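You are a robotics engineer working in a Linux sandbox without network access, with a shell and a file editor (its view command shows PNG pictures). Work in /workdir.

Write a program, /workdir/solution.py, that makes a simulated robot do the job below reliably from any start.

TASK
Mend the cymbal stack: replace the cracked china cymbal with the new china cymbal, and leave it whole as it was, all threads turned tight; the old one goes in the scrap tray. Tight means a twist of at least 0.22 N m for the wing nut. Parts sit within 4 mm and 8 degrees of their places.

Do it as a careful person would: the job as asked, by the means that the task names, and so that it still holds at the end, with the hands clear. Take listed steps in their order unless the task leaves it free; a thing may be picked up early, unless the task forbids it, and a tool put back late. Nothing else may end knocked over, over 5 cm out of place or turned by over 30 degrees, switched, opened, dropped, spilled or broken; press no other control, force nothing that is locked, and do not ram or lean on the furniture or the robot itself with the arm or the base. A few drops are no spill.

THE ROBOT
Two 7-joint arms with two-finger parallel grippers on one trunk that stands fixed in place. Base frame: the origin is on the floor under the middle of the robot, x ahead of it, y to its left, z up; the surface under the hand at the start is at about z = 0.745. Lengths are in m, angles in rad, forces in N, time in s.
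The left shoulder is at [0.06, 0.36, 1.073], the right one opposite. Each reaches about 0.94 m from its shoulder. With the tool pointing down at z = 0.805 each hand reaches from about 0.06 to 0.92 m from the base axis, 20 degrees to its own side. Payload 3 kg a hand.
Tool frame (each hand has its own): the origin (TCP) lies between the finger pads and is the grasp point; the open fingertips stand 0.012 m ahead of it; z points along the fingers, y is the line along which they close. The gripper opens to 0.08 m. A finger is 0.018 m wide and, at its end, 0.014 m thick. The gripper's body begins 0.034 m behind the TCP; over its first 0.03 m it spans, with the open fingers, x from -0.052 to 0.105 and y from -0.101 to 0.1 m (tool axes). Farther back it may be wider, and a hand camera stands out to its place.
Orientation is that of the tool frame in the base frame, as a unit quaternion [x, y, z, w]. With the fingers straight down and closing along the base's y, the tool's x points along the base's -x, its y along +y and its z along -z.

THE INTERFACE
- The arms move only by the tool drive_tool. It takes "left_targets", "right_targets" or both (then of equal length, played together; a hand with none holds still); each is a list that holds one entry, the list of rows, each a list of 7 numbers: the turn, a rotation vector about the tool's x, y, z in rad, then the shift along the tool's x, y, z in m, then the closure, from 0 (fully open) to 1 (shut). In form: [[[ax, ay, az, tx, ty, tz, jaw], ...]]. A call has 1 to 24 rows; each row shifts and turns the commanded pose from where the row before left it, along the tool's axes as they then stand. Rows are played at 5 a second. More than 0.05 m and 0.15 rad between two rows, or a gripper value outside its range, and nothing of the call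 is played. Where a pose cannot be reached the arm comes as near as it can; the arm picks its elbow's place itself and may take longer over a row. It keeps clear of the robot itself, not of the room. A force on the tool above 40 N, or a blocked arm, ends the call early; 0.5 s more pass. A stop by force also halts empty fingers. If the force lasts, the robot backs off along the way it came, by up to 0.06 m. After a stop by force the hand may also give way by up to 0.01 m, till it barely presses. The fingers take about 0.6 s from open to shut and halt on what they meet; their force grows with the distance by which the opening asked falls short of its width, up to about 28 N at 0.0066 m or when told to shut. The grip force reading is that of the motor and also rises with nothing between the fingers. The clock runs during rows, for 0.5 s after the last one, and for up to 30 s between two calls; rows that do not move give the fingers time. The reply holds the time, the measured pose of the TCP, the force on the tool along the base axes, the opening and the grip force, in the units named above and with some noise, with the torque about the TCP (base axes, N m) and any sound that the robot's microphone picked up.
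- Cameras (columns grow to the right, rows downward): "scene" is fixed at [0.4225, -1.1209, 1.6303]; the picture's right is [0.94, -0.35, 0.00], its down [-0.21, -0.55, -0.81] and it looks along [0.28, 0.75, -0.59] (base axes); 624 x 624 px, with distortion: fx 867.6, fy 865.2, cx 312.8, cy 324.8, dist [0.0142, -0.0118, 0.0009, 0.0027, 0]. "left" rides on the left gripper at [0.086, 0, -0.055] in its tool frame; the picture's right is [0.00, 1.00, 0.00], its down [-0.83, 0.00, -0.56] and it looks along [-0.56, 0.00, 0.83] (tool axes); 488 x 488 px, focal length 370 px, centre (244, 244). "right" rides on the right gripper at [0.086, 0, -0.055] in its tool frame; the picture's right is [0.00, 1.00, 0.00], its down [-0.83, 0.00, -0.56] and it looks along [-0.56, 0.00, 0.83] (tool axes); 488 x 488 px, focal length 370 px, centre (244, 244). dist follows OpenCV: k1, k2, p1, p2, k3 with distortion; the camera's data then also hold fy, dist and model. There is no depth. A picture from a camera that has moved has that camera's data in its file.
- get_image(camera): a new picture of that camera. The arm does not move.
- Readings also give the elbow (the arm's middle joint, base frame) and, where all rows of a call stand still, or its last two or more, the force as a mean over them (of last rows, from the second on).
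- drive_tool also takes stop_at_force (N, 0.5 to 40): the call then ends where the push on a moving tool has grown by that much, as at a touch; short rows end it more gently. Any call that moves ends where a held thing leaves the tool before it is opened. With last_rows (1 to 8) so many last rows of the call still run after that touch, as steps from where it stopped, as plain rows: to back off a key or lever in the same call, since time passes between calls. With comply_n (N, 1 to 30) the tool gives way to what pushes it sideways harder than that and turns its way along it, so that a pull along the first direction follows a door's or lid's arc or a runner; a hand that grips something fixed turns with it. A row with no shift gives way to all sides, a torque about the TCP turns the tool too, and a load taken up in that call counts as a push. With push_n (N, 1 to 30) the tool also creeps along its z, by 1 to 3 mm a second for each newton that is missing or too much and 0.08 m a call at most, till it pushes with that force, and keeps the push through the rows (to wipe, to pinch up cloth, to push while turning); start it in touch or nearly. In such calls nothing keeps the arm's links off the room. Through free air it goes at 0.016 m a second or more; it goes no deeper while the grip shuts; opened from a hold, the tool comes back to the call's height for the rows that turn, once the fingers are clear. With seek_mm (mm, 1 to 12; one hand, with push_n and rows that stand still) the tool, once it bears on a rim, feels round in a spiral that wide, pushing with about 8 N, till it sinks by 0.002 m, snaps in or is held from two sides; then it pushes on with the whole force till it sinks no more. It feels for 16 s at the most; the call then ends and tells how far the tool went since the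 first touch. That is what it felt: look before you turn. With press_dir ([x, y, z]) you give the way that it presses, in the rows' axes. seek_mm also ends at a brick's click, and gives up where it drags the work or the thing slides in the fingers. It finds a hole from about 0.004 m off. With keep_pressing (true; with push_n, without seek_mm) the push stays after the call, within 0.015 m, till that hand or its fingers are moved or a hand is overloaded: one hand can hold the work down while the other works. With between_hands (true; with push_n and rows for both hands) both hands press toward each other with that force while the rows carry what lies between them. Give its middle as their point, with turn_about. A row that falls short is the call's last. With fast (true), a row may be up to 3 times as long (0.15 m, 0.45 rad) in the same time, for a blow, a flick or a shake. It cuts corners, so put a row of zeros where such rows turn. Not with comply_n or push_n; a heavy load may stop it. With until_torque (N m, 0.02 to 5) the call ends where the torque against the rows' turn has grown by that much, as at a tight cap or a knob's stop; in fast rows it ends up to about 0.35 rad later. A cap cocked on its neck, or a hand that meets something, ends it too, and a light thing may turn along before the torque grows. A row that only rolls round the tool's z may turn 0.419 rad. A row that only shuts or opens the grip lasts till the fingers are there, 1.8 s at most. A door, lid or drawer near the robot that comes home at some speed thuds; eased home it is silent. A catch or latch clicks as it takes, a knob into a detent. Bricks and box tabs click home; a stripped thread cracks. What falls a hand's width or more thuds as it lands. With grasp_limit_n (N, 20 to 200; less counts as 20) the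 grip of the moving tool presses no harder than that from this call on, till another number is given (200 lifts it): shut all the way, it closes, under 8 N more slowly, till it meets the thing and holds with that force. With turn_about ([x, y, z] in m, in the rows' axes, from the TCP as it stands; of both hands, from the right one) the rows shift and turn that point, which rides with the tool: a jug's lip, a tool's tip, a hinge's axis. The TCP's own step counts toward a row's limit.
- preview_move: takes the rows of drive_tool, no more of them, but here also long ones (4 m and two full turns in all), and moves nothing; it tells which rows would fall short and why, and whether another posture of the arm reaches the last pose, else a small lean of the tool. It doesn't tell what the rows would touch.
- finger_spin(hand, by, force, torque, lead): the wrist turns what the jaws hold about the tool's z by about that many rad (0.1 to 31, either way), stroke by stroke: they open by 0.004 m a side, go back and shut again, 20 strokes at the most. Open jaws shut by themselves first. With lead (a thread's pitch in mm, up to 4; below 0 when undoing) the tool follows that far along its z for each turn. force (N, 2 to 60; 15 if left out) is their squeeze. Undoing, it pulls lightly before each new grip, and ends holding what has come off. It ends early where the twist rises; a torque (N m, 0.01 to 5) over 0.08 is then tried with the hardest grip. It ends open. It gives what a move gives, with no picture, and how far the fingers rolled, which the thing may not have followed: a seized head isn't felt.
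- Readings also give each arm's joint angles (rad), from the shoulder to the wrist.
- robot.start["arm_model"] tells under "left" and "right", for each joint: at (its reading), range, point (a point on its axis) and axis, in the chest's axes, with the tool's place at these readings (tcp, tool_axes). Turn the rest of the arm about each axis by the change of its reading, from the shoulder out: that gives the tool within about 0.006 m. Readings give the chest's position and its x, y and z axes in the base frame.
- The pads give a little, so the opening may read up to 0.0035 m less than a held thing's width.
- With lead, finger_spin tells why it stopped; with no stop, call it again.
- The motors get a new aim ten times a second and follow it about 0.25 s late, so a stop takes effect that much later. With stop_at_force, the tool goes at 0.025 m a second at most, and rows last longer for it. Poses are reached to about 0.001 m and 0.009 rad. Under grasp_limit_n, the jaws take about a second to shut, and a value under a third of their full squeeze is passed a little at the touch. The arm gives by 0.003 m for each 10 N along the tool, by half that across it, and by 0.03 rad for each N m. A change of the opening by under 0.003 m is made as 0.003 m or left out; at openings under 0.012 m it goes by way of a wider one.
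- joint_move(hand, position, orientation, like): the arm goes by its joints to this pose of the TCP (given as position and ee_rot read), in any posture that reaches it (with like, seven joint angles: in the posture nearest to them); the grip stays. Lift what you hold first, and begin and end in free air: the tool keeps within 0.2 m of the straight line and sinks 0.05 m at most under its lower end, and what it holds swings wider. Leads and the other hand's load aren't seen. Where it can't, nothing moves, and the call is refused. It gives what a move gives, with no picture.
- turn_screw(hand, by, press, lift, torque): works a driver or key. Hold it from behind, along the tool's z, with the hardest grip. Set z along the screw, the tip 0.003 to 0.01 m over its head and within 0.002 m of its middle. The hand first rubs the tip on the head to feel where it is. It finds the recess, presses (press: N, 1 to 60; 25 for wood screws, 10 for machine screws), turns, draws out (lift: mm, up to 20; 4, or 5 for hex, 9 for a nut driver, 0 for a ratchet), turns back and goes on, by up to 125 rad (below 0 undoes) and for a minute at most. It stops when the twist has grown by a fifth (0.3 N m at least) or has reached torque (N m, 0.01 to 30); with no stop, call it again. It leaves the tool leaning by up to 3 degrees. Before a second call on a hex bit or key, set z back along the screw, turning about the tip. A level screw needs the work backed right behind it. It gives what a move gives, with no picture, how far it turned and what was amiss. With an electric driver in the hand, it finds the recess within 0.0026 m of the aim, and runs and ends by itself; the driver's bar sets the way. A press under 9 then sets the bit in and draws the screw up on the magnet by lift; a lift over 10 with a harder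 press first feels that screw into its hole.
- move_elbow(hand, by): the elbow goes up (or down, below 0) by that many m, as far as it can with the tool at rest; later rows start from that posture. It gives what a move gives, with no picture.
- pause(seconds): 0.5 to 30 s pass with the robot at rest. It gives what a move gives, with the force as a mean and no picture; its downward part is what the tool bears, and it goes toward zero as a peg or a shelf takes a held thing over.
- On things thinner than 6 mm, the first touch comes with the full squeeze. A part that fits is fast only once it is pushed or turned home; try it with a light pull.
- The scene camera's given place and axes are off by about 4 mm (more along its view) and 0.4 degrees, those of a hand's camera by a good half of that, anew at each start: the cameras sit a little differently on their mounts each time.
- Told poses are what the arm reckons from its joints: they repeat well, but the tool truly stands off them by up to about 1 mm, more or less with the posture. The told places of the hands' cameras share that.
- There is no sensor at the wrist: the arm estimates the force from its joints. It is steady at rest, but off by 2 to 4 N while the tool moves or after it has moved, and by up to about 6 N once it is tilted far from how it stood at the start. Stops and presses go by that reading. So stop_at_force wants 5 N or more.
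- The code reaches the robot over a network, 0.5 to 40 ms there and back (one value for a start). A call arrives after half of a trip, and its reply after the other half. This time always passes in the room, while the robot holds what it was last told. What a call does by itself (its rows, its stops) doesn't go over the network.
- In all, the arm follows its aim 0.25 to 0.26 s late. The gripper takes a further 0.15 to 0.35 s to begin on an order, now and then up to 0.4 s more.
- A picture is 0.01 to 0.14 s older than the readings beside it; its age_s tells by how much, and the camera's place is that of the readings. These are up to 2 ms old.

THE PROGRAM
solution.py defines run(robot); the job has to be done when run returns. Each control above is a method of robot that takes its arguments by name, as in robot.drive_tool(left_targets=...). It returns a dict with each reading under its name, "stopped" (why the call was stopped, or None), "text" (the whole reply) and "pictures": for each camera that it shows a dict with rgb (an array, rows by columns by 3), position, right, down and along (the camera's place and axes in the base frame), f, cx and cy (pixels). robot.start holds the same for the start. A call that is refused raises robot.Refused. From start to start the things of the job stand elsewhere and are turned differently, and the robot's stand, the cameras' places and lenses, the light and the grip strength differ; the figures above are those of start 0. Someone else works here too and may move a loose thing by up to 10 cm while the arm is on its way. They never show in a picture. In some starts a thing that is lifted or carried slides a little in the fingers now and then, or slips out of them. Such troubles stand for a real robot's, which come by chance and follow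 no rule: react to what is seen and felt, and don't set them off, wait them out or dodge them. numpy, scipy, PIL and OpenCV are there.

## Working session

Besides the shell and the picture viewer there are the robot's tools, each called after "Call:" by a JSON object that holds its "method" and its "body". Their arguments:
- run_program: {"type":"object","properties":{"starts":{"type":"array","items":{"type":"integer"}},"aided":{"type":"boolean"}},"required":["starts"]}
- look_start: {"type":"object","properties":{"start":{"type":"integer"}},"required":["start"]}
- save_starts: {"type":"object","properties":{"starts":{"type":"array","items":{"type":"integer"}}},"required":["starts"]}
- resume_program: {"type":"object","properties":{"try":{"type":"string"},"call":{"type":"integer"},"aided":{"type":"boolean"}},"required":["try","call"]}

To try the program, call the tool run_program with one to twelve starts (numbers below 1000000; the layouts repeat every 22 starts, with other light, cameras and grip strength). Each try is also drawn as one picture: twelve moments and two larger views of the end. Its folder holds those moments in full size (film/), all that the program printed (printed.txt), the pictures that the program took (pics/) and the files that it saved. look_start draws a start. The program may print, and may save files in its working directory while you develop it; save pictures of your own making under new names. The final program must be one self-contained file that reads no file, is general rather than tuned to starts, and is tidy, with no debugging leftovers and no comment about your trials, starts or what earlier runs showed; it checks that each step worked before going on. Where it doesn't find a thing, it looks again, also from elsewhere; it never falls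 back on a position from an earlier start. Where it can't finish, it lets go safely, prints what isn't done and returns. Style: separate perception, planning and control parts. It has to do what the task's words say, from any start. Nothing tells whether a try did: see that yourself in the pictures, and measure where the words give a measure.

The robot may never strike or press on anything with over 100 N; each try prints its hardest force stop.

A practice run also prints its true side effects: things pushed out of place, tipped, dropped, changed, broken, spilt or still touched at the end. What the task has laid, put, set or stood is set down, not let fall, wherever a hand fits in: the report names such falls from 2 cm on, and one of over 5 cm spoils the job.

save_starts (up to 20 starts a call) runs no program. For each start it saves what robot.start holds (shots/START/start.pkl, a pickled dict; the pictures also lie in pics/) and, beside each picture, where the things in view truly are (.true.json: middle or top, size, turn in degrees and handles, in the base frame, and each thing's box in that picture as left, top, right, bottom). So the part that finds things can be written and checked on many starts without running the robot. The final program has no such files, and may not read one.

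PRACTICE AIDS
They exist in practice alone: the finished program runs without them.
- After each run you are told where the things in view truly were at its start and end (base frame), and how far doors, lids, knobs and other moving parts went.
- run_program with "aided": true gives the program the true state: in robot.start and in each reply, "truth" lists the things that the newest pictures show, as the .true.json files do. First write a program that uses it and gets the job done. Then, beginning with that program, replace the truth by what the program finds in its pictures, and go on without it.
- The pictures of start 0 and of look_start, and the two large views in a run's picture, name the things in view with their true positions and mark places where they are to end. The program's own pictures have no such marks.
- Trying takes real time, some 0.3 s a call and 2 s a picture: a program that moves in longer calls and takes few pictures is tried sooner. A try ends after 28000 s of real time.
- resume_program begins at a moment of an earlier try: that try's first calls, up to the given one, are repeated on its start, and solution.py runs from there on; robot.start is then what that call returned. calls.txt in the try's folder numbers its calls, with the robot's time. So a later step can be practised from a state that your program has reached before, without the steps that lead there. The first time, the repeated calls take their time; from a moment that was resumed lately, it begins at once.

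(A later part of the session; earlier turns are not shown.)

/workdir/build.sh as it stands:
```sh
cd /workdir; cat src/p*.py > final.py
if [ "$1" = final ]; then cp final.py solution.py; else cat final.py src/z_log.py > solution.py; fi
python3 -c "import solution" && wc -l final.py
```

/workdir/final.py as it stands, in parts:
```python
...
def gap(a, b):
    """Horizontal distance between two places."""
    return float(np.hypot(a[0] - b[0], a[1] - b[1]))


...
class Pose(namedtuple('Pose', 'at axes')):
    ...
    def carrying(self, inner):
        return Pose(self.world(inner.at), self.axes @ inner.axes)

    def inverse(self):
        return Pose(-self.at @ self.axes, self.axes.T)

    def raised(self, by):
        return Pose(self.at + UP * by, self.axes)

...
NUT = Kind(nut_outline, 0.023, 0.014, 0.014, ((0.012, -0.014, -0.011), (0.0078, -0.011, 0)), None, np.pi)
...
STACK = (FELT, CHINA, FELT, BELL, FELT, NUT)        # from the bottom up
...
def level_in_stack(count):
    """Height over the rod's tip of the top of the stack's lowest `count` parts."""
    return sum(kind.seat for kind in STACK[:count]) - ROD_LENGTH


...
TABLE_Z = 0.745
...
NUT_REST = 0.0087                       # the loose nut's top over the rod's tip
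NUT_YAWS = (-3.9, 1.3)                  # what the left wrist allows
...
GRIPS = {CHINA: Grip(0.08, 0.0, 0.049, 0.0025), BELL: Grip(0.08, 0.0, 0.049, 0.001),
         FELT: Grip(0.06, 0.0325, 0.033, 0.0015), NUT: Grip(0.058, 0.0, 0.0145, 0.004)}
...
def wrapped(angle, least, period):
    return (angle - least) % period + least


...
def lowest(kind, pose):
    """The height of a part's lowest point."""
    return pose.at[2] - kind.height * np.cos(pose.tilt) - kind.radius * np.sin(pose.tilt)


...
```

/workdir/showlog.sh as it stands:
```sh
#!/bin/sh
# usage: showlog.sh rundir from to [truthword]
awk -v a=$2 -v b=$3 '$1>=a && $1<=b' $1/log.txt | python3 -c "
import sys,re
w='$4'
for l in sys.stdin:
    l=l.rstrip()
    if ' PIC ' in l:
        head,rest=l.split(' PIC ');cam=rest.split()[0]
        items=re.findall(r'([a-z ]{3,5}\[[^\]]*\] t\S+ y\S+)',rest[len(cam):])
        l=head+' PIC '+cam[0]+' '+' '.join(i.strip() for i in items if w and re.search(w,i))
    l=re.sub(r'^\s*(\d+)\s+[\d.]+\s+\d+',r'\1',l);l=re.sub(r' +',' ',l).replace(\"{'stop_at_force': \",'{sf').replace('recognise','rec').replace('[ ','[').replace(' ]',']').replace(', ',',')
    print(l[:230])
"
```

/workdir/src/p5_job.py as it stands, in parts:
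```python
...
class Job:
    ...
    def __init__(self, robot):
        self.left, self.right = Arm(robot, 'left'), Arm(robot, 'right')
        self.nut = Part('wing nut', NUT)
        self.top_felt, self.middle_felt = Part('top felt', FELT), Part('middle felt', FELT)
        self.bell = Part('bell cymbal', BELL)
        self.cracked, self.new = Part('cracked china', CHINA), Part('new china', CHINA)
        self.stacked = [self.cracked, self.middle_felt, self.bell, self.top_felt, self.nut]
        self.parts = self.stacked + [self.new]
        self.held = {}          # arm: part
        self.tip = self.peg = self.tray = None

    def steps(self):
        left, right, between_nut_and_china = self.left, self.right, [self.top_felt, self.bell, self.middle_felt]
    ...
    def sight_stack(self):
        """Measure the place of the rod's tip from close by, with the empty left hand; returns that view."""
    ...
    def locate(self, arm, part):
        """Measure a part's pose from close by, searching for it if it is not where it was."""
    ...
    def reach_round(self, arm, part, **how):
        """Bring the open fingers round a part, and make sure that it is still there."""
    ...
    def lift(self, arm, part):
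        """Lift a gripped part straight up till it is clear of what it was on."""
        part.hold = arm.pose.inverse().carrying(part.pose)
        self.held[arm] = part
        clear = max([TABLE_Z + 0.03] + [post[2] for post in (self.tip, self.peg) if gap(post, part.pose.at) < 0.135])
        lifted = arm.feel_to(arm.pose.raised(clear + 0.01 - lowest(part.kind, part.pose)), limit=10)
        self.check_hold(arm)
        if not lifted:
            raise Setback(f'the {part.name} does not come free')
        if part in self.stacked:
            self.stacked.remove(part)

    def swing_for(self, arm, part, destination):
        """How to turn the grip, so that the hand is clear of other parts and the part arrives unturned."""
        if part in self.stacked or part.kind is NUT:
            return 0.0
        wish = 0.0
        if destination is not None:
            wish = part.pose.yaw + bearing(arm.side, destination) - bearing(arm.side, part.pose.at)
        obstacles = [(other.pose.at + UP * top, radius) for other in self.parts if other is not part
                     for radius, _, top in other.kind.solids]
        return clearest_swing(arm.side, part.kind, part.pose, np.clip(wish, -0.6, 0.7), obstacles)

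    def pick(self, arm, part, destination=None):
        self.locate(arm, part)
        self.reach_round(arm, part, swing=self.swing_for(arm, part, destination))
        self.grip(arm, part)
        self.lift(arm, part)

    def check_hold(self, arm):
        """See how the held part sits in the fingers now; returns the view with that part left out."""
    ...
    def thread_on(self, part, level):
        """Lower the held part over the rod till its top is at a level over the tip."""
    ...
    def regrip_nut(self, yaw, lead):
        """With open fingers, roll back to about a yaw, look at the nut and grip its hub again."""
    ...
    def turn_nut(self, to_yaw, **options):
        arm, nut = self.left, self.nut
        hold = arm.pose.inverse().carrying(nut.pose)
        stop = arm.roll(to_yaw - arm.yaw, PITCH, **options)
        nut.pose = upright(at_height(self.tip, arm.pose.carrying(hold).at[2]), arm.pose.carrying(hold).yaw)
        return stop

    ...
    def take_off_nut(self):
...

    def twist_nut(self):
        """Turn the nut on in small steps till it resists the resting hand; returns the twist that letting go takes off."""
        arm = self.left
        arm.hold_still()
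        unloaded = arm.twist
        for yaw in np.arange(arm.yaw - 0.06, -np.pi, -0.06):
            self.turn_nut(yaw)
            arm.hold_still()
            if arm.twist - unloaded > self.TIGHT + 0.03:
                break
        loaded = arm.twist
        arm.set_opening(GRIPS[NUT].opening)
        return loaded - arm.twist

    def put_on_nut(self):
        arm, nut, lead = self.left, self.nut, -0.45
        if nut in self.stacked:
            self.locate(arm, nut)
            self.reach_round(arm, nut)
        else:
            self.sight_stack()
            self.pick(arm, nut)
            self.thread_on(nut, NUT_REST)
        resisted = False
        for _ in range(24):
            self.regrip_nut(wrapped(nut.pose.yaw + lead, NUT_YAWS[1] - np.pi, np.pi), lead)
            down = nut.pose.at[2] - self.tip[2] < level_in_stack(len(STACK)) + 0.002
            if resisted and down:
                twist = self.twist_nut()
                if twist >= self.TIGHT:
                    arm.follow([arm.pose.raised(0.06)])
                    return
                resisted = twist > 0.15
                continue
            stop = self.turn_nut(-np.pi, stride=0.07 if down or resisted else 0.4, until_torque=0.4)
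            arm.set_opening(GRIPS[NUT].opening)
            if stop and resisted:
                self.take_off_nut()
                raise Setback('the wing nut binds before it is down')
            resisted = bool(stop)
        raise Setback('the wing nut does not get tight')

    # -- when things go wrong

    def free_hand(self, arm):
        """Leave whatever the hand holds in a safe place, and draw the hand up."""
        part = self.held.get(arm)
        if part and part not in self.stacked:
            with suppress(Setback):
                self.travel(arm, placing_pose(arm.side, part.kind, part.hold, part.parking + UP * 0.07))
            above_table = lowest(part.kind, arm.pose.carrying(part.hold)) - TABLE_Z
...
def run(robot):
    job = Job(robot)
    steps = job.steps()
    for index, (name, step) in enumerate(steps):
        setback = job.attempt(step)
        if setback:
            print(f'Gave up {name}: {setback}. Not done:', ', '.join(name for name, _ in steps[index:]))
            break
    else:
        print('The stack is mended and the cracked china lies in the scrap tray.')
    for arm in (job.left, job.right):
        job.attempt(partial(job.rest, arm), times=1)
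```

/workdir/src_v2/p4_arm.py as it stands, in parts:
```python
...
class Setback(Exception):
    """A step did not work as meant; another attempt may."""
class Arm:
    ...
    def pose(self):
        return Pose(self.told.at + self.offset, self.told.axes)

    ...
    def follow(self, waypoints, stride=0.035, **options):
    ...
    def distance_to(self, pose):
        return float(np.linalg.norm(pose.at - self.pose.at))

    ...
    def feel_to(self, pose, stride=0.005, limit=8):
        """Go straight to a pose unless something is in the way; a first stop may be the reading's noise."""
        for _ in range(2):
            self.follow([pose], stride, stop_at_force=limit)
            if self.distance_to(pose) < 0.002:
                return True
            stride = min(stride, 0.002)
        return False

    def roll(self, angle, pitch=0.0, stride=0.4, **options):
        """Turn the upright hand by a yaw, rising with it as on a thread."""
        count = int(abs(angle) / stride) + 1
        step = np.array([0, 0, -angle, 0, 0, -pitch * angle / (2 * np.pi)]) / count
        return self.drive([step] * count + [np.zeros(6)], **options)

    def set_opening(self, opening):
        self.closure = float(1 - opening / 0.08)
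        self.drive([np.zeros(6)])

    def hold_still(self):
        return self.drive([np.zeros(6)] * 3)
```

View /workdir/tw1.png

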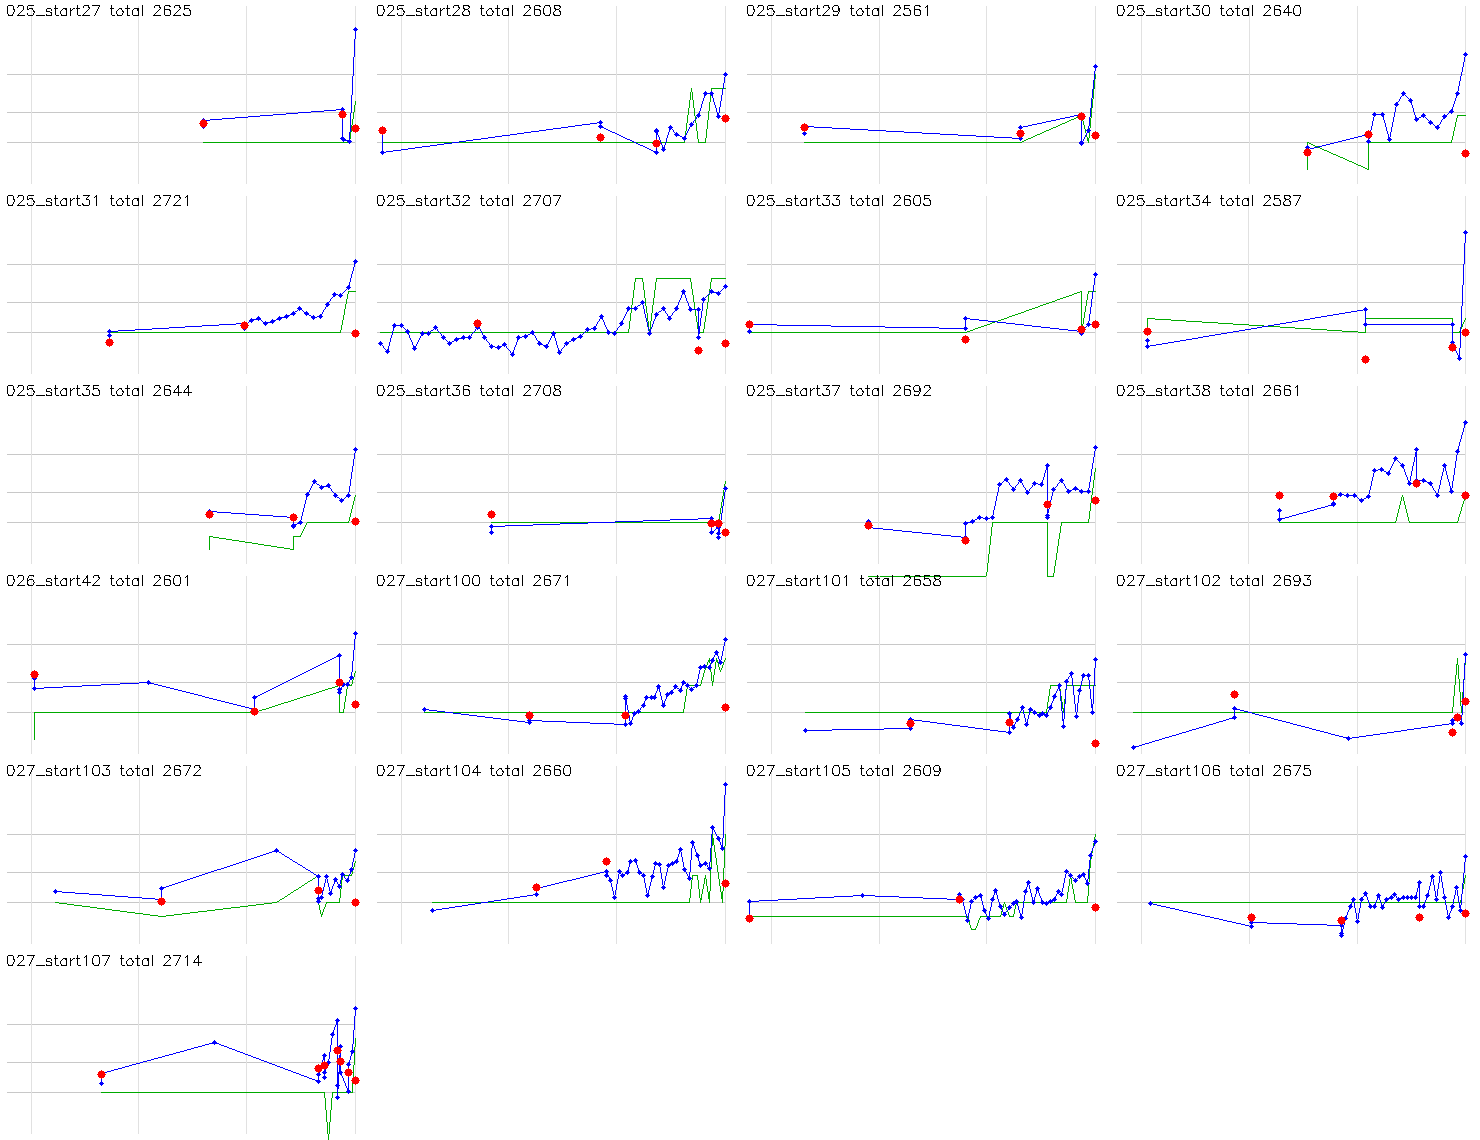

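```bash
cd /workdir && ./showlog.sh runs/027_start106 158 200; echo; ./showlog.sh runs/027_start107 266 296; grep -h heard runs/02[5-7]*/log.txt | grep -o "heard[^']*" | sort | uniq -c
```

```text
158 l 3 [632.3 224.6 820.7] y-3.37 F [-0.3,-1.1,-0.2] Mz 0.0 w 0.0801 0.0
158 >> locate middle felt
158 >> sight_stack
159 l 10 [783.3 96.5 917.4] y-3.49 F [-1.8,-1.3,-0.6] Mz 0.06 w 0.0801 0.0
160 PIC l 
160 fit rec_rod [786.6 94.9 866.9] d [0.1 0.4 0.] tilt 0.0 yaw 0 score 0.65 seen 0.99
160 fit rec_rod [786.6 94.7 866.9] d [0.1 -0.2 0.] tilt 0.0 yaw 0 score 0.68 seen 1.00
160 fit rec [786.8 94.9 835.5] d [0.2 0.2 1.5] tilt 0.0 yaw 0 score 0.71 seen 1.00 tier 0
160 swing 0.0
160 >> reach_round middle felt
161 l 1 [783.2 96.5 917.3] y-3.49 F [-1.7,-1.3,-0.7] Mz 0.07 w 0.0601 0.1
162 l 2 [782.5 95.3 917.4] y-3.49 F [-0.9,-0.9,-0.4] Mz 0.09 w 0.0601 0.0
163 l 18 [782.7 95.4 836.3] y-3.49 F [-1.0,0.3,-0.5] Mz -0.01 w 0.0601 0.0 {sf8}
164 PIC l 
164 fit rec [786.5 95. 834.1] d [-0.3 0. -1.3] tilt 0.0 yaw 0 score 0.59 seen 1.00 tier 0
165 l 2 [782.7 95.4 836.4] y-3.49 F [-0.9,0.2,-0.5] Mz -0.01 w 0.0601 0.1
166 l 2 [782.2 95.2 835.9] y-3.49 F [-0.5,0.3,-0.6] Mz -0.05 w 0.0601 0.0
167 l 1 [782.2 95.2 835.9] y-3.49 F [-0.7,0.2,-0.8] Mz -0.04 w 0.0389 0.1
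168 l 1 [782.2 95.2 836.1] y-3.49 F [-0.5,0.1,-0.5] Mz -0.04 w 0.0326 2.4
169 l 3 [782.2 95.2 836.1] y-3.49 F [-0.4,0.0,-0.3] Mz -0.03 w 0.0326 3.0 ['stopped in row 1 (left hand): the held thing left the tool; the commanded pose is now the ']
170 l 1 [782.2 95.2 836.1] y-3.49 F [-0.4,0.0,-0.9] Mz -0.04 w 0.0385 0.0
171 l 1 [782.3 95.4 836.3] y-3.49 F [-0.1,0.8,-0.8] Mz -0.04 w 0.0306 5.3 ['stopped in row 1 (left hand): the held thing left the tool; the commanded pose is now the ']
172 l 3 [782.2 95.3 836.3] y-3.49 F [-0.4,0.1,-0.8] Mz -0.06 w 0.0326 3.2
172 >> lift middle felt
173 l 14 [782.7 96. 840.5] y-3.49 F [-0.6,-0.7,2.9] Mz 0.13 w 0.0332 2.8 {sf10} ['stopped in row 3 (left hand): the force on the tool changed by as much as was asked; the c']
174 l 24 [782.2 95.8 883.6] y-3.49 F [-1.2,-1.2,-0.9] Mz 0.07 w 0.033 2.2 {sf10}
175 l 6 [782. 95.8 893.1] y-3.49 F [-1.5,-1.2,-0.8] Mz -0.03 w 0.033 2.1 {sf10}
176 PIC l 
176 fit held [785.2 95.1 886.8] d [-0.9 0.1 -4.5] tilt 1.2 yaw 160 score 0.73 seen 0.87 tier 1
176 !! SETBACK the middle felt does not come free
176 >> free_hand
177 l 1 [782. 95.8 893.1] y-3.49 F [-1.5,-1.1,-0.7] Mz -0.04 w 0.0601 0.0
178 l 6 [782.1 95.6 915.] y-3.49 F [-0.8,-0.7,-0.6] Mz -0.12 w 0.0601 0.0 {sf12}
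178 >> free_hand
178 >> locate middle felt
178 >> sight_stack
179 l 2 [782.3 95.8 917.2] y-3.49 F [-1.3,-1.0,-1.0] Mz -0.19 w 0.0601 0.0
180 PIC l 
180 fit rec_rod [786. 95.1 866.9] d [-0.7 0.4 0.] tilt 0.0 yaw 0 score 0.61 seen 0.94
180 fit rec_rod [786.2 94.9 866.9] d [0.2 -0.2 0.] tilt 0.0 yaw 0 score 0.68 seen 1.00
180 fit rec [785.9 95.2 835.7] d [-0.3 0.3 1.7] tilt 0.0 yaw 0 score 0.66 seen 1.00 tier 0
180 swing 0.0
180 >> reach_round middle felt
181 l 1 [782.3 95.7 917.] y-3.49 F [-1.3,-1.2,-1.0] Mz -0.18 w 0.0601 0.1
182 l 2 [781.8 96.6 917.1] y-3.49 F [-1.3,-1.6,-0.5] Mz -0.11 w 0.0601 0.0
183 l 18 [782.5 96. 836.3] y-3.49 F [-1.1,-1.1,-1.1] Mz 0.14 w 0.0601 0.0 {sf8}
184 PIC l 
184 fit rec [785.7 95.1 834.3] d [-0.2 -0.1 -1.4] tilt 0.0 yaw 0 score 0.57 seen 1.00 tier 0
185 l 2 [781.4 96.2 836.5] y-3.49 F [-0.8,-1.4,-1.0] Mz 0.05 w 0.0601 0.0
186 l 2 [781.4 96.2 835.4] y-3.49 F [-1.1,-1.1,-1.6] Mz 0.1 w 0.0601 0.1
187 l 1 [781.4 96.2 835.4] y-3.49 F [-0.9,-1.2,-1.7] Mz 0.1 w 0.0389 0.1
188 l 1 [781.4 96.2 835.6] y-3.49 F [-0.8,-1.1,-1.3] Mz 0.09 w 0.0326 2.6
189 l 3 [781.4 96.2 835.5] y-3.49 F [-0.8,-1.2,-1.0] Mz 0.1 w 0.0326 2.1 ['stopped in row 1 (left hand): the held thing left the tool; the commanded pose is now the ']
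190 l 1 [781.4 96.2 835.5] y-3.49 F [-1.0,-1.1,-1.6] Mz 0.1 w 0.0385 0.0
191 l 1 [781.3 96.2 835.8] y-3.49 F [-1.0,-1.2,-1.3] Mz 0.1 w 0.0304 5.6 ['stopped in row 1 (left hand): the held thing left the tool; the commanded pose is now the ']
192 l 3 [781.4 96.2 835.9] y-3.49 F [-0.1,-1.5,-1.8] Mz 0.12 w 0.029 27.6
193 l 1 [781.4 96.2 835.9] y-3.49 F [-0.9,-0.9,-1.5] Mz 0.16 w 0.0389 0.0
194 l 1 [781.5 96.2 836.] y-3.49 F [-0.8,-1.0,-1.0] Mz 0.15 w 0.0323 3.2 ['stopped in row 1 (left hand): the held thing left the tool; the commanded pose is now the ']
195 l 3 [781.5 96.2 836.] y-3.49 F [-1.2,-1.0,-1.4] Mz 0.15 w 0.0323 3.0
195 >> lift middle felt
196 l 14 [781.9 96.1 897.3] y-3.49 F [-0.7,-1.0,-1.0] Mz -0.03 w 0.0323 2.8 {sf10}
197 PIC l 
197 fit held [786.2 95.1 895.6] d [0.6 -0.2 0.1] tilt 1.1 yaw 160 score 0.74 seen 0.82 tier 0
197 >> set_down
198 l 14 [632. 374.7 803.7] y-3.12 F [-1.1,-0.7,-0.5] Mz 0.05 w 0.0323 3.6
199 PIC l 
199 fit held [636.7 375.2 802.2] d [-0. 0. -0.3] tilt 1.2 yaw -179 score 0.69 seen 0.82 tier 0
200 l 8 [631.6 374.9 771.9] y-3.11 F [-2.2,-0.8,0.1] Mz 0.0 w 0.0323 3.4 {sf8}

266 l 4 [782.2 95. 918.3] y-3.49 F [0.7,0.0,-1.6] Mz 0.11 w 0.0794 0.2
267 PIC l 
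267 fit rec_rod [786.1 92.1 867.6] d [0. -0.2 0.] tilt 0.0 yaw 0 score 0.60 seen 1.00
267 fit rec_rod [786.4 92.4 867.6] d [0.3 0.3 0.] tilt 0.0 yaw 0 score 0.61 seen 1.00
267 fit rec [786.1 92. 817.2] d [-0.3 -0.4 0.6] tilt 0.1 yaw -0 score 0.68 seen 1.00 tier 0
267 >> put_on middle felt
267 >> sight_stack
268 l 2 [781.9 94.1 916.9] y-3.49 F [1.6,-0.4,-2.6] Mz 0.16 w 0.0794 0.0
269 PIC l 
269 fit rec_rod [785.8 92.1 867.6] d [-0.5 -0.3 0.] tilt 0.0 yaw 0 score 0.61 seen 1.00
269 fit rec_rod [786.1 92.3 867.6] d [0.2 0.2 0.] tilt 0.0 yaw 0 score 0.61 seen 1.00
269 >> locate middle felt
270 l 12 [631.3 373.6 845.3] y-3.13 F [2.0,-0.5,-2.0] Mz 0.33 w 0.0794 0.1
271 PIC l 
271 fit rec [635.5 372.7 763.1] d [-0.2 0.2 -0.4] tilt 0.0 yaw 22 score 0.75 seen 1.00 tier 0
271 swing 0.0
271 >> reach_round middle felt
272 l 1 [631.4 373.6 845.3] y-3.13 F [1.9,-0.3,-2.3] Mz 0.35 w 0.0597 0.1
273 l 2 [631.3 373.4 845.2] y-3.12 F [1.3,-0.1,-1.4] Mz 0.27 w 0.0597 0.0
274 l 18 [631.4 373.6 764.2] y-3.11 F [1.9,-0.8,-0.2] Mz 0.38 w 0.0597 0.0 {sf8}
275 PIC l 
275 fit rec [632.5 374.2 763.9] d [-3. 1.5 0.8] tilt 0.0 yaw 22 score 0.04 seen 0.87 tier 0 NONE
275 !! SETBACK the middle felt is not between the fingers
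275 >> free_hand
276 l 1 [631.4 373.7 764.2] y-3.11 F [1.9,-1.0,-0.3] Mz 0.37 w 0.0794 0.0
277 l 24 [631.8 373.5 881.5] y-3.11 F [2.1,0.4,-1.2] Mz 0.4 w 0.0794 0.0 {sf12}
278 l 8 [631.8 374. 915.5] y-3.11 F [2.1,0.4,-1.6] Mz 0.25 w 0.0794 0.1 {sf12}
278 >> free_hand
278 >> put_on middle felt
278 >> sight_stack
279 l 12 [781.7 94.1 918.2] y-3.49 F [1.5,0.1,-1.0] Mz 0.17 w 0.0794 0.1
280 PIC l 
280 fit rec_rod [785.9 92.2 867.6] d [-0.2 -0.1 0.] tilt 0.0 yaw 0 score 0.59 seen 1.00
280 fit rec_rod [786.1 92.4 867.6] d [0.2 0.2 0.] tilt 0.0 yaw 0 score 0.59 seen 1.00
280 >> locate middle felt
281 l 12 [631.7 373.5 842.1] y-3.12 F [3.0,0.4,-0.6] Mz 0.29 w 0.0794 0.1
282 PIC l 
282 fit rec [631.9 369.5 763.7] d [-3.6 -3.2 0.7] tilt 0.0 yaw 22 score 0.04 seen 1.00 tier 0 NONE
283 l 8 [594.1 372.2 1044.7] y-3.12 F [2.0,0.3,-1.9] Mz 0.24 w 0.0794 0.1
284 PIC l 
284 search 0.0175 (array([686.9,443.6,759.7]),0,0)
285 l 9 [683.2 443.5 839.6] y-3.01 F [2.1,1.2,-1.1] Mz 0.2 w 0.0794 0.1
286 PIC l 
286 fit rec [686.7 443.4 763.3] d [-0.2 -0.2 3.6] tilt 0.0 yaw 0 score 0.75 seen 1.00 tier 0
286 swing -0.49
286 >> reach_round middle felt
287 l 1 [683.2 443.5 839.7] y-3.01 F [2.0,1.1,-1.0] Mz 0.22 w 0.0597 0.1
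288 l 7 [682.5 445.6 840.2] y-3.49 F [2.1,-1.0,-0.8] Mz 0.22 w 0.0597 0.1
289 l 17 [683.2 445.3 764.2] y-3.49 F [2.5,-1.0,0.2] Mz 0.29 w 0.0597 0.2 {sf8}
290 PIC l 
290 fit rec [687.3 443.2 763.9] d [0.6 -0.2 0.6] tilt 0.0 yaw 0 score 0.72 seen 1.00 tier 0
291 l 2 [683.1 445.3 765.4] y-3.49 F [2.2,-0.4,0.2] Mz 0.29 w 0.0597 0.1
292 l 1 [683. 445.3 765.3] y-3.49 F [2.3,-0.7,-0.1] Mz 0.32 w 0.0395 0.0
293 l 1 [682.9 445.3 765.5] y-3.49 F [2.1,-0.5,0.8] Mz 0.33 w 0.0319 3.7 ['stopped in row 1 (left hand): the held thing left the tool; the commanded pose is now the ']
294 l 3 [682.8 445.3 765.5] y-3.49 F [2.0,-0.6,0.5] Mz 0.31 w 0.0315 4.2
294 >> lift middle felt
295 l 9 [682.8 444.8 804.1] y-3.49 F [2.2,0.1,-0.8] Mz 0.11 w 0.0315 3.6 {sf10}
296 PIC l 
296 fit held [687.3 442.8 802.7] d [-0.3 -0.1 0.1] tilt 0.9 yaw 160 score 0.71 seen 0.82 tier 0
296 >> thread_on middle felt
296 >> aim_at_rod middle felt
      9 heard: thud
```

```bash
cd /workdir && python3 - <<'E'
p='src/p4_arm.py';s=open(p).read()
old=s[s.index("        for _ in range(2):\n            self.follow([pose], stride, stop_at_force"):s.index("    def roll(")]
new='''        stops = 0
        for _ in range(3):
            stops += bool(self.follow([pose], stride, stop_at_force=limit))
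            if self.distance_to(pose) < 0.002 or stops == 2:
                break
            stride = min(stride, 0.002)
        return self.distance_to(pose) < 0.002

'''
s=s.replace(old,new);open(p,'w').write(s)
p='src/p5_job.py';s=open(p).read()
old=s[s.index("        part.hold = arm.pose.inverse().carrying(part.pose)\n        self.held[arm] = part"):s.index("    def swing_for(")]
new='''        start = arm.pose
        part.hold = start.inverse().carrying(part.pose)
        self.held[arm] = part
        clear = max([TABLE_Z + 0.03] + [post[2] for post in (self.tip, self.peg) if gap(post, part.pose.at) < 0.135])
        lifted = arm.feel_to(start.raised(clear + 0.01 - lowest(part.kind, part.pose)), limit=10)
        if lifted and arm.gripping and part in self.stacked:
            self.stacked.remove(part)
        self.check_hold(arm)
        if not lifted:
            arm.feel_to(start)
            raise Setback(f'the {part.name} does not come free')

'''
s=s.replace(old,new)
old=s[s.index("    def twist_nut("):s.index("    # -- when things go wrong")]
new='''    def twist_nut(self):
        """Turn the nut in small steps till it resists the resting hand; returns the twist that letting go takes off."""
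        arm = self.left
        arm.hold_still()
        unloaded = arm.twist
        for yaw in arm.yaw - 0.04 * np.arange(1, 30):
            self.turn_nut(yaw)
            arm.hold_still()
            if arm.twist - unloaded > self.TIGHT + 0.05:
                break
        loaded = arm.twist
        arm.set_opening(GRIPS[NUT].opening)
        return loaded - arm.twist

    def put_on_nut(self):
        if self.nut in self.stacked:
            self.locate(self.left, self.nut)
            self.reach_round(self.left, self.nut)
        else:
            self.sight_stack()
            self.pick(self.left, self.nut)
            self.thread_on(self.nut, NUT_REST)
        self.tighten_nut()

    def tighten_nut(self):
        """Run the nut down, and turn it on till it has borne the twist in two separate grips."""
        arm, nut, lead = self.left, self.nut, -0.45
        resisted = False
        for _ in range(36):
            self.regrip_nut(wrapped(nut.pose.yaw + lead, NUT_YAWS[1] - np.pi, np.pi), lead)
            down = nut.pose.at[2] - self.tip[2] < level_in_stack(len(STACK)) + 0.002
            if resisted and down:
                twist = self.twist_nut()
                resisted = twist > 0.15
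                if twist >= self.TIGHT:
                    self.twists.append(twist)
                if len(self.twists) == 2:
                    arm.follow([arm.pose.raised(0.06)])
                    return
                continue
            stop = self.turn_nut(-np.pi, stride=0.07 if down or resisted else 0.4, until_torque=0.4)
            arm.set_opening(GRIPS[NUT].opening)
            if stop and resisted:
                self.take_off_nut()
                raise Setback('the wing nut binds before it is down')
            resisted = bool(stop)
        raise Setback('the wing nut does not get tight')

'''
s=s.replace(old,new)
s=s.replace("""        self.tip = self.peg = self.tray = None
""","""        self.tip = self.peg = self.tray = None
        self.twists = []        # what the tightened nut was felt to bear
""")
s=s.replace("""        print('The stack is mended and the cracked china lies in the scrap tray.')""","""        print(f'The stack is mended, its nut bore {min(job.twists):.2f} N m, and the cracked china is in the tray.')""")
open(p,'w').write(s)
E
grep -n "NUT_YAWS" src/p*.py
```

```text
src/p3_plan.py:13:NUT_YAWS = (-3.9, 1.3)                  # what the left wrist allows
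src/p5_job.py:370:        self.reach_round(arm, nut, lowest_yaw=NUT_YAWS[0])
src/p5_job.py:410:            self.regrip_nut(wrapped(nut.pose.yaw + lead, NUT_YAWS[1] - np.pi, np.pi), lead)
```

```bash
cd /workdir && python3 - <<'E'
p='src/p5_job.py';s=open(p).read()
old="""            stop = self.turn_nut(-np.pi, stride=0.07 if down or resisted else 0.4, until_torque=0.4)
            arm.set_opening(GRIPS[NUT].opening)
            if stop and resisted:
"""
new="""            yaw = arm.yaw
            stop = self.turn_nut(-np.pi, stride=0.07 if down or resisted else 0.4, until_torque=0.4)
            arm.set_opening(GRIPS[NUT].opening)
            if resisted and yaw - arm.yaw < 0.5:
"""
assert old in s
s=s.replace(old,new);open(p,'w').write(s)
E
sed -i 's/^DROP = .*/DROP = {NUT: 0.15, FELT: 0.4, BELL: 0.4, CHINA: 0.3}/' src/z_drop.py; sh build.sh && cat src/z_drop.py >> solution.py
```

```text
1234 final.py
```

Call:
{"method": "run_program", "body": {"starts": [47,48,49,50,51,52,53,54], "aided": true}}

```text
start 47: the program ran to its end; ended at 903 s after 642 calls; force stops 0; side effects: none; picture: runs/028_start47/film.png
truly, at the start (base frame, m): cymbal felt middle [0.785, 0.145, 0.845], turned -90.0 degrees; new china cymbal middle [0.81, -0.1, 0.796], turned -90.0 degrees; small bell cymbal middle [0.785, 0.145, 0.823], turned -90.0 degrees; wing nut middle [0.785, 0.145, 0.865], turned -90.0 degrees; cracked china cymbal middle [0.785, 0.145, 0.801], turned -90.0 degrees; scrap top [0.865, -0.327, 0.758], turned -90.0 degrees; table cymbal stand middle [0.785, 0.145, 0.81], turned -90.0 degrees
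truly, at the end (base frame, m): cymbal felt middle [0.785, 0.144, 0.843], turned -92.0 degrees; new china cymbal middle [0.785, 0.144, 0.799], turned -76.0 degrees; small bell cymbal middle [0.785, 0.145, 0.821], turned -86.0 degrees; wing nut middle [0.786, 0.145, 0.863], turned -172.0 degrees; cracked china cymbal middle [0.865, -0.328, 0.773], turned -105.0 degrees; scrap top [0.865, -0.327, 0.758], turned -90.0 degrees; scrap tray middle [0.865, -0.327, 0.766], turned -90.0 degrees; table cymbal stand middle [0.786, 0.145, 0.81], turned -91.0 degrees; yellow band t-shirt middle [0.962, 0.408, 0.78], its own corners (two of the hem, then the upper outer ends) [[1.004, 0.434, 0.746], [0.964, 0.397, 0.746], [0.849, 0.435, 0.746], [0.932, 0.444, 0.746]], the middle of its top edge [0.93, 0.429, 0.803], 16% lying open
The stack is mended, its nut bore 0.40 N m, and the cracked china is in the tray.
calls 642 sim 902.7 real 1571 DROP cracked china | 213:cracked china slipped | 233:cracked china slipped | 255:cracked china slipped | DROP middle felt | 347:middle felt slipped | DROP bell cymbal | 394:bell cymbal slipped | twist 0.40 after 23 deg | twist 0.31 after 7 deg | twist 0.66 after 9 deg

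start 48: the program ran to its end; ended at 935 s after 667 calls; force stops 0; side effects: none; picture: runs/028_start48/film.png
truly, at the start (base frame, m): cymbal felt middle [0.785, 0.095, 0.845], turned -90.0 degrees; new china cymbal middle [0.81, -0.15, 0.796], turned -90.0 degrees; small bell cymbal middle [0.785, 0.095, 0.823], turned -90.0 degrees; wing nut middle [0.785, 0.095, 0.865], turned -90.0 degrees; cracked china cymbal middle [0.785, 0.095, 0.801], turned -90.0 degrees; scrap top [0.865, -0.377, 0.758], turned -90.0 degrees; table cymbal stand middle [0.785, 0.095, 0.81], turned -90.0 degrees; cymbal kit board middle [0.85, -0.15, 0.783], turned -90.0 degrees
truly, at the end (base frame, m): cymbal felt middle [0.785, 0.095, 0.844], turned -82.0 degrees; new china cymbal middle [0.785, 0.094, 0.8], turned -78.0 degrees; small bell cymbal middle [0.787, 0.095, 0.822], turned -92.0 degrees; wing nut middle [0.786, 0.094, 0.864], turned -120.0 degrees; cracked china cymbal middle [0.865, -0.379, 0.773], turned -135.0 degrees; scrap top [0.865, -0.377, 0.758], turned -90.0 degrees; scrap tray middle [0.865, -0.377, 0.766], turned -90.0 degrees; table cymbal stand middle [0.786, 0.094, 0.81], turned -92.0 degrees; cymbal kit board middle [0.85, -0.15, 0.783], turned -90.0 degrees; yellow band t-shirt middle [0.962, 0.358, 0.78], its own corners (two of the hem, then the upper outer ends) [[1.004, 0.384, 0.746], [0.964, 0.347, 0.746], [0.849, 0.385, 0.746], [0.932, 0.394, 0.746]], the middle of its top edge [0.93, 0.379, 0.803], 16% lying open
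The stack is mended, its nut bore 0.58 N m, and the cracked china is in the tray.
calls 667 sim 935.5 real 1752 DROP wing nut | 117:wing nut slipped | 156:['heard: thud'] | DROP top felt | 159:top felt slipped | DROP cracked china | 263:cracked china slipped | DROP new china | 327:new china slipped | twist 0.31 after 43 deg | twist 0.58 after 25 deg | twist 0.82 after 11 deg

start 49: the program ran to its end; ended at 480 s after 321 calls; force stops 0; side effects: none; picture: runs/028_start49/film.png
truly, at the start (base frame, m): cymbal felt middle [0.785, 0.145, 0.845], turned -90.0 degrees; new china cymbal middle [0.81, -0.1, 0.796], turned -90.0 degrees; small bell cymbal middle [0.785, 0.145, 0.823], turned -90.0 degrees; wing nut middle [0.785, 0.145, 0.865], turned -90.0 degrees; cracked china cymbal middle [0.785, 0.145, 0.801], turned -90.0 degrees; scrap top [0.865, -0.327, 0.758], turned -90.0 degrees; table cymbal stand middle [0.785, 0.145, 0.81], turned -90.0 degrees; cymbal kit board middle [0.85, -0.1, 0.783], turned -90.0 degrees
truly, at the end (base frame, m): cymbal felt middle [0.785, 0.144, 0.805], turned -90.0 degrees; cymbal felt middle [0.635, 0.425, 0.754], turned -72.0 degrees; cymbal felt middle [0.754, 0.355, 0.754], turned -60.0 degrees; new china cymbal middle [0.811, -0.101, 0.798], turned -91.0 degrees; small bell cymbal middle [0.635, 0.274, 0.758], turned -87.0 degrees; wing nut middle [0.745, 0.45, 0.756], turned 0.0 degrees; cracked china cymbal middle [0.71, -0.177, 0.784], turned -125.0 degrees; scrap top [0.865, -0.327, 0.758], turned -90.0 degrees; scrap tray middle [0.865, -0.327, 0.766], turned -90.0 degrees; table cymbal stand middle [0.785, 0.145, 0.81], turned -90.0 degrees; yellow band t-shirt middle [0.962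, 0.408, 0.78], its own corners (two of the hem, then the upper outer ends) [[1.004, 0.434, 0.746], [0.964, 0.397, 0.746], [0.849, 0.435, 0.746], [0.932, 0.444, 0.746]], the middle of its top edge [0.93, 0.429, 0.803], 16% lying open
Gave up putting the cracked china in the scrap tray: the fingers met something on their way to the cracked china. Not done: putting the cracked china in the scrap tray, fetching the new china, clearing the right hand, putting on the new china, putting on the middle felt, putting on the bell cymbal, putting on the top felt, tightening the wing nut
calls 321 sim 479.7 real 674 135:['heard: thud'] | DROP top felt | 138:top felt slipped | DROP bell cymbal | 183:bell cymbal slipped | DROP cracked china | 267:cracked china slipped | 284:fingers met something on their way to cracked china | 295:fingers met something on their way to cracked china | 307:fingers met something on their way to cracked china | 318:fingers met something on their way to cracked china

start 50: the program ran to its end; ended at 930 s after 654 calls; force stops 0; side effects: none; picture: runs/028_start50/film.png
truly, at the start (base frame, m): cymbal felt middle [0.785, 0.095, 0.845], turned -90.0 degrees; new china cymbal middle [0.81, -0.15, 0.796], turned -90.0 degrees; small bell cymbal middle [0.785, 0.095, 0.823], turned -90.0 degrees; wing nut middle [0.785, 0.095, 0.865], turned -90.0 degrees; cracked china cymbal middle [0.785, 0.095, 0.801], turned -90.0 degrees; scrap top [0.865, -0.377, 0.758], turned -90.0 degrees; table cymbal stand middle [0.785, 0.095, 0.81], turned -90.0 degrees; cymbal kit board middle [0.85, -0.15, 0.783], turned -90.0 degrees; scrap tray middle [0.865, -0.377, 0.766], turned -90.0 degrees
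truly, at the end (base frame, m): cymbal felt middle [0.784, 0.096, 0.844], turned -92.0 degrees; new china cymbal middle [0.784, 0.096, 0.8], turned -92.0 degrees; small bell cymbal middle [0.785, 0.096, 0.822], turned -92.0 degrees; wing nut middle [0.784, 0.095, 0.864], turned -102.0 degrees; cracked china cymbal middle [0.861, -0.377, 0.773], turned -137.0 degrees; scrap top [0.865, -0.377, 0.758], turned -90.0 degrees; scrap tray middle [0.865, -0.377, 0.766], turned -90.0 degrees; table cymbal stand middle [0.784, 0.095, 0.81], turned -92.0 degrees; cymbal kit board middle [0.85, -0.15, 0.783], turned -90.0 degrees; yellow band t-shirt middle [0.962, 0.358, 0.78], its own corners (two of the hem, then the upper outer ends) [[1.004, 0.384, 0.746], [0.964, 0.347, 0.746], [0.849, 0.385, 0.746], [0.932, 0.394, 0.746]], the middle of its top edge [0.93, 0.379, 0.803], 16% lying open
The stack is mended, its nut bore 0.66 N m, and the cracked china is in the tray.
calls 654 sim 929.5 real 1771 104:['heard: thud'] | DROP wing nut | 107:wing nut slipped | 190:['heard: thud'] | DROP middle felt | 193:middle felt slipped | DROP cracked china | 234:cracked china slipped | 242:fingers met something on their way to cracked china | DROP cracked china | 281:cracked china slipped | twist 0.71 after 55 deg | twist 0.66 after 36 deg

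start 51: the program ran to its end; ended at 965 s after 741 calls; force stops 0; side effects: none; picture: runs/028_start51/film.png
truly, at the start (base frame, m): cymbal felt middle [0.835, 0.195, 0.845], turned -90.0 degrees; new china cymbal middle [0.86, -0.05, 0.796], turned -90.0 degrees; small bell cymbal middle [0.835, 0.195, 0.823], turned -90.0 degrees; wing nut middle [0.835, 0.195, 0.865], turned -90.0 degrees; cracked china cymbal middle [0.835, 0.195, 0.801], turned -90.0 degrees; scrap top [0.915, -0.277, 0.758], turned -90.0 degrees; scrap tray middle [0.915, -0.277, 0.766], turned -90.0 degrees
truly, at the end (base frame, m): cymbal felt middle [0.834, 0.195, 0.844], turned -68.0 degrees; new china cymbal middle [0.834, 0.193, 0.8], turned -91.0 degrees; small bell cymbal middle [0.833, 0.195, 0.822], turned -93.0 degrees; wing nut middle [0.835, 0.195, 0.864], turned -136.0 degrees; cracked china cymbal middle [0.914, -0.278, 0.773], turned -133.0 degrees; scrap top [0.915, -0.278, 0.758], turned -90.0 degrees; table cymbal stand middle [0.835, 0.195, 0.81], turned -92.0 degrees; scrap tray middle [0.915, -0.278, 0.766], turned -90.0 degrees
The stack is mended, its nut bore 0.40 N m, and the cracked china is in the tray.
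calls 741 sim 964.8 real 1922 DROP top felt | 150:top felt slipped | 295:['heard: thud'] | DROP new china | 298:new china slipped | 309:fingers met something on their way to new china | DROP top felt | 409:top felt slipped | twist 0.10 after 66 deg | twist -0.05 after 66 deg | twist 0.52 after 10 deg | twist 0.40 after 7 deg

start 52: the program ran to its end; ended at 416 s after 251 calls; force stops 0; side effects: none; picture: runs/028_start52/film.png
truly, at the start (base frame, m): cymbal felt middle [0.785, 0.095, 0.845], turned -90.0 degrees; new china cymbal middle [0.81, -0.15, 0.796], turned -90.0 degrees; small bell cymbal middle [0.785, 0.095, 0.823], turned -90.0 degrees; wing nut middle [0.785, 0.095, 0.865], turned -90.0 degrees; cracked china cymbal middle [0.785, 0.095, 0.801], turned -90.0 degrees; scrap top [0.865, -0.377, 0.758], turned -90.0 degrees; table cymbal stand middle [0.785, 0.095, 0.81], turned -90.0 degrees
truly, at the end (base frame, m): cymbal felt middle [0.785, 0.095, 0.826], turned -91.0 degrees; cymbal felt middle [0.754, 0.305, 0.754], turned -65.0 degrees; new china cymbal middle [0.81, -0.15, 0.796], turned -90.0 degrees; small bell cymbal middle [0.69, 0.175, 0.78], turned -87.0 degrees; cracked china cymbal middle [0.785, 0.095, 0.802], turned -90.0 degrees; scrap top [0.865, -0.377, 0.758], turned -90.0 degrees; scrap tray middle [0.865, -0.377, 0.766], turned -90.0 degrees; table cymbal stand middle [0.785, 0.095, 0.81], turned -90.0 degrees; cymbal kit board middle [0.85, -0.15, 0.783], turned -90.0 degrees; yellow band t-shirt middle [0.962, 0.358, 0.78], its own corners (two of the hem, then the upper outer ends) [[1.004, 0.385, 0.746], [0.964, 0.348, 0.746], [0.849, 0.385, 0.746], [0.932, 0.394, 0.746]], the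 middle of its top edge [0.93, 0.379, 0.803], 16% lying open
Gave up taking off the bell cymbal: the fingers met something on their way to the bell cymbal. Not done: taking off the bell cymbal, taking off the middle felt, taking off the cracked china, clearing the left hand, putting the cracked china in the scrap tray, fetching the new china, clearing the right hand, putting on the new china, putting on the middle felt, putting on the bell cymbal, putting on the top felt, tightening the wing nut
calls 251 sim 415.5 real 520 137:['heard: thud'] | DROP top felt | 140:top felt slipped | 161:top felt slipped | DROP bell cymbal | 199:bell cymbal slipped | 210:fingers met something on their way to bell cymbal | 220:fingers met something on their way to bell cymbal | 234:fingers met something on their way to bell cymbal | 246:fingers met something on their way to bell cymbal

start 53: the program ran to its end; ended at 862 s after 646 calls; force stops 0; side effects: none; picture: runs/028_start53/film.png
truly, at the start (base frame, m): cymbal felt middle [0.785, 0.095, 0.845], turned -90.0 degrees; new china cymbal middle [0.81, -0.15, 0.796], turned -90.0 degrees; small bell cymbal middle [0.785, 0.095, 0.823], turned -90.0 degrees; wing nut middle [0.785, 0.095, 0.865], turned -90.0 degrees; cracked china cymbal middle [0.785, 0.095, 0.801], turned -90.0 degrees; scrap top [0.865, -0.377, 0.758], turned -90.0 degrees; table cymbal stand middle [0.785, 0.095, 0.81], turned -90.0 degrees; cymbal kit board middle [0.85, -0.15, 0.783], turned -90.0 degrees; scrap tray middle [0.865, -0.377, 0.766], turned -90.0 degrees
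truly, at the end (base frame, m): cymbal felt middle [0.785, 0.094, 0.844], turned -91.0 degrees; new china cymbal middle [0.786, 0.095, 0.8], turned -81.0 degrees; small bell cymbal middle [0.786, 0.094, 0.822], turned -92.0 degrees; wing nut middle [0.785, 0.094, 0.864], turned -92.0 degrees; cracked china cymbal middle [0.864, -0.377, 0.773], turned -136.0 degrees; scrap top [0.865, -0.377, 0.758], turned -90.0 degrees; scrap tray middle [0.865, -0.377, 0.766], turned -90.0 degrees; table cymbal stand middle [0.785, 0.095, 0.81], turned -91.0 degrees; cymbal kit board middle [0.85, -0.15, 0.783], turned -90.0 degrees; yellow band t-shirt middle [0.962, 0.358, 0.78], its own corners (two of the hem, then the upper outer ends) [[1.004, 0.384, 0.746], [0.964, 0.347, 0.746], [0.849, 0.385, 0.746], [0.932, 0.394, 0.746]], the middle of its top edge [0.93, 0.379, 0.803], 16% lying open
The stack is mended, its nut bore 0.51 N m, and the cracked china is in the tray.
calls 646 sim 862.1 real 1795 DROP new china | 240:new china slipped | 308:['heard: thud'] | DROP middle felt | 311:middle felt slipped | twist -0.10 after 66 deg | twist 0.26 after 6 deg | twist 0.56 after 11 deg | twist 0.51 after 9 deg

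start 54: the program ran to its end; ended at 291 s after 183 calls; force stops 0; side effects: none; picture: runs/028_start54/film.png
truly, at the start (base frame, m): cymbal felt middle [0.785, 0.145, 0.845], turned -90.0 degrees; new china cymbal middle [0.81, -0.1, 0.796], turned -90.0 degrees; small bell cymbal middle [0.785, 0.145, 0.823], turned -90.0 degrees; wing nut middle [0.785, 0.145, 0.865], turned -90.0 degrees; cracked china cymbal middle [0.785, 0.145, 0.801], turned -90.0 degrees; scrap top [0.865, -0.327, 0.758], turned -90.0 degrees; cymbal kit board middle [0.85, -0.1, 0.783], turned -90.0 degrees; scrap tray middle [0.865, -0.327, 0.766], turned -90.0 degrees; table cymbal stand middle [0.785, 0.145, 0.81], turned -90.0 degrees
truly, at the end (base frame, m): cymbal felt middle [0.768, 0.263, 0.754], turned -82.0 degrees; new china cymbal middle [0.81, -0.1, 0.796], turned -90.0 degrees; small bell cymbal middle [0.787, 0.145, 0.823], turned -99.0 degrees; wing nut middle [0.744, 0.449, 0.756], turned 1.0 degrees; cracked china cymbal middle [0.786, 0.146, 0.801], turned -94.0 degrees; scrap top [0.865, -0.327, 0.758], turned -90.0 degrees; scrap tray middle [0.865, -0.327, 0.766], turned -90.0 degrees; table cymbal stand middle [0.786, 0.145, 0.81], turned -91.0 degrees; yellow band t-shirt middle [0.962, 0.408, 0.78], its own corners (two of the hem, then the upper outer ends) [[1.004, 0.434, 0.746], [0.964, 0.397, 0.746], [0.849, 0.435, 0.746], [0.932, 0.444, 0.746]], the middle of its top edge [0.93, 0.429, 0.803], 16% lying open
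Gave up taking off the top felt: the fingers met something on their way to the top felt. Not done: taking off the top felt, taking off the bell cymbal, taking off the middle felt, taking off the cracked china, clearing the left hand, putting the cracked china in the scrap tray, fetching the new china, clearing the right hand, putting on the new china, putting on the middle felt, putting on the bell cymbal, putting on the top felt, tightening the wing nut
calls 183 sim 290.8 real 479 130:['heard: thud'] | DROP top felt | 133:top felt slipped | 146:fingers met something on their way to top felt | 158:fingers met something on their way to top felt | 168:fingers met something on their way to top felt | 178:fingers met something on their way to top felt
```

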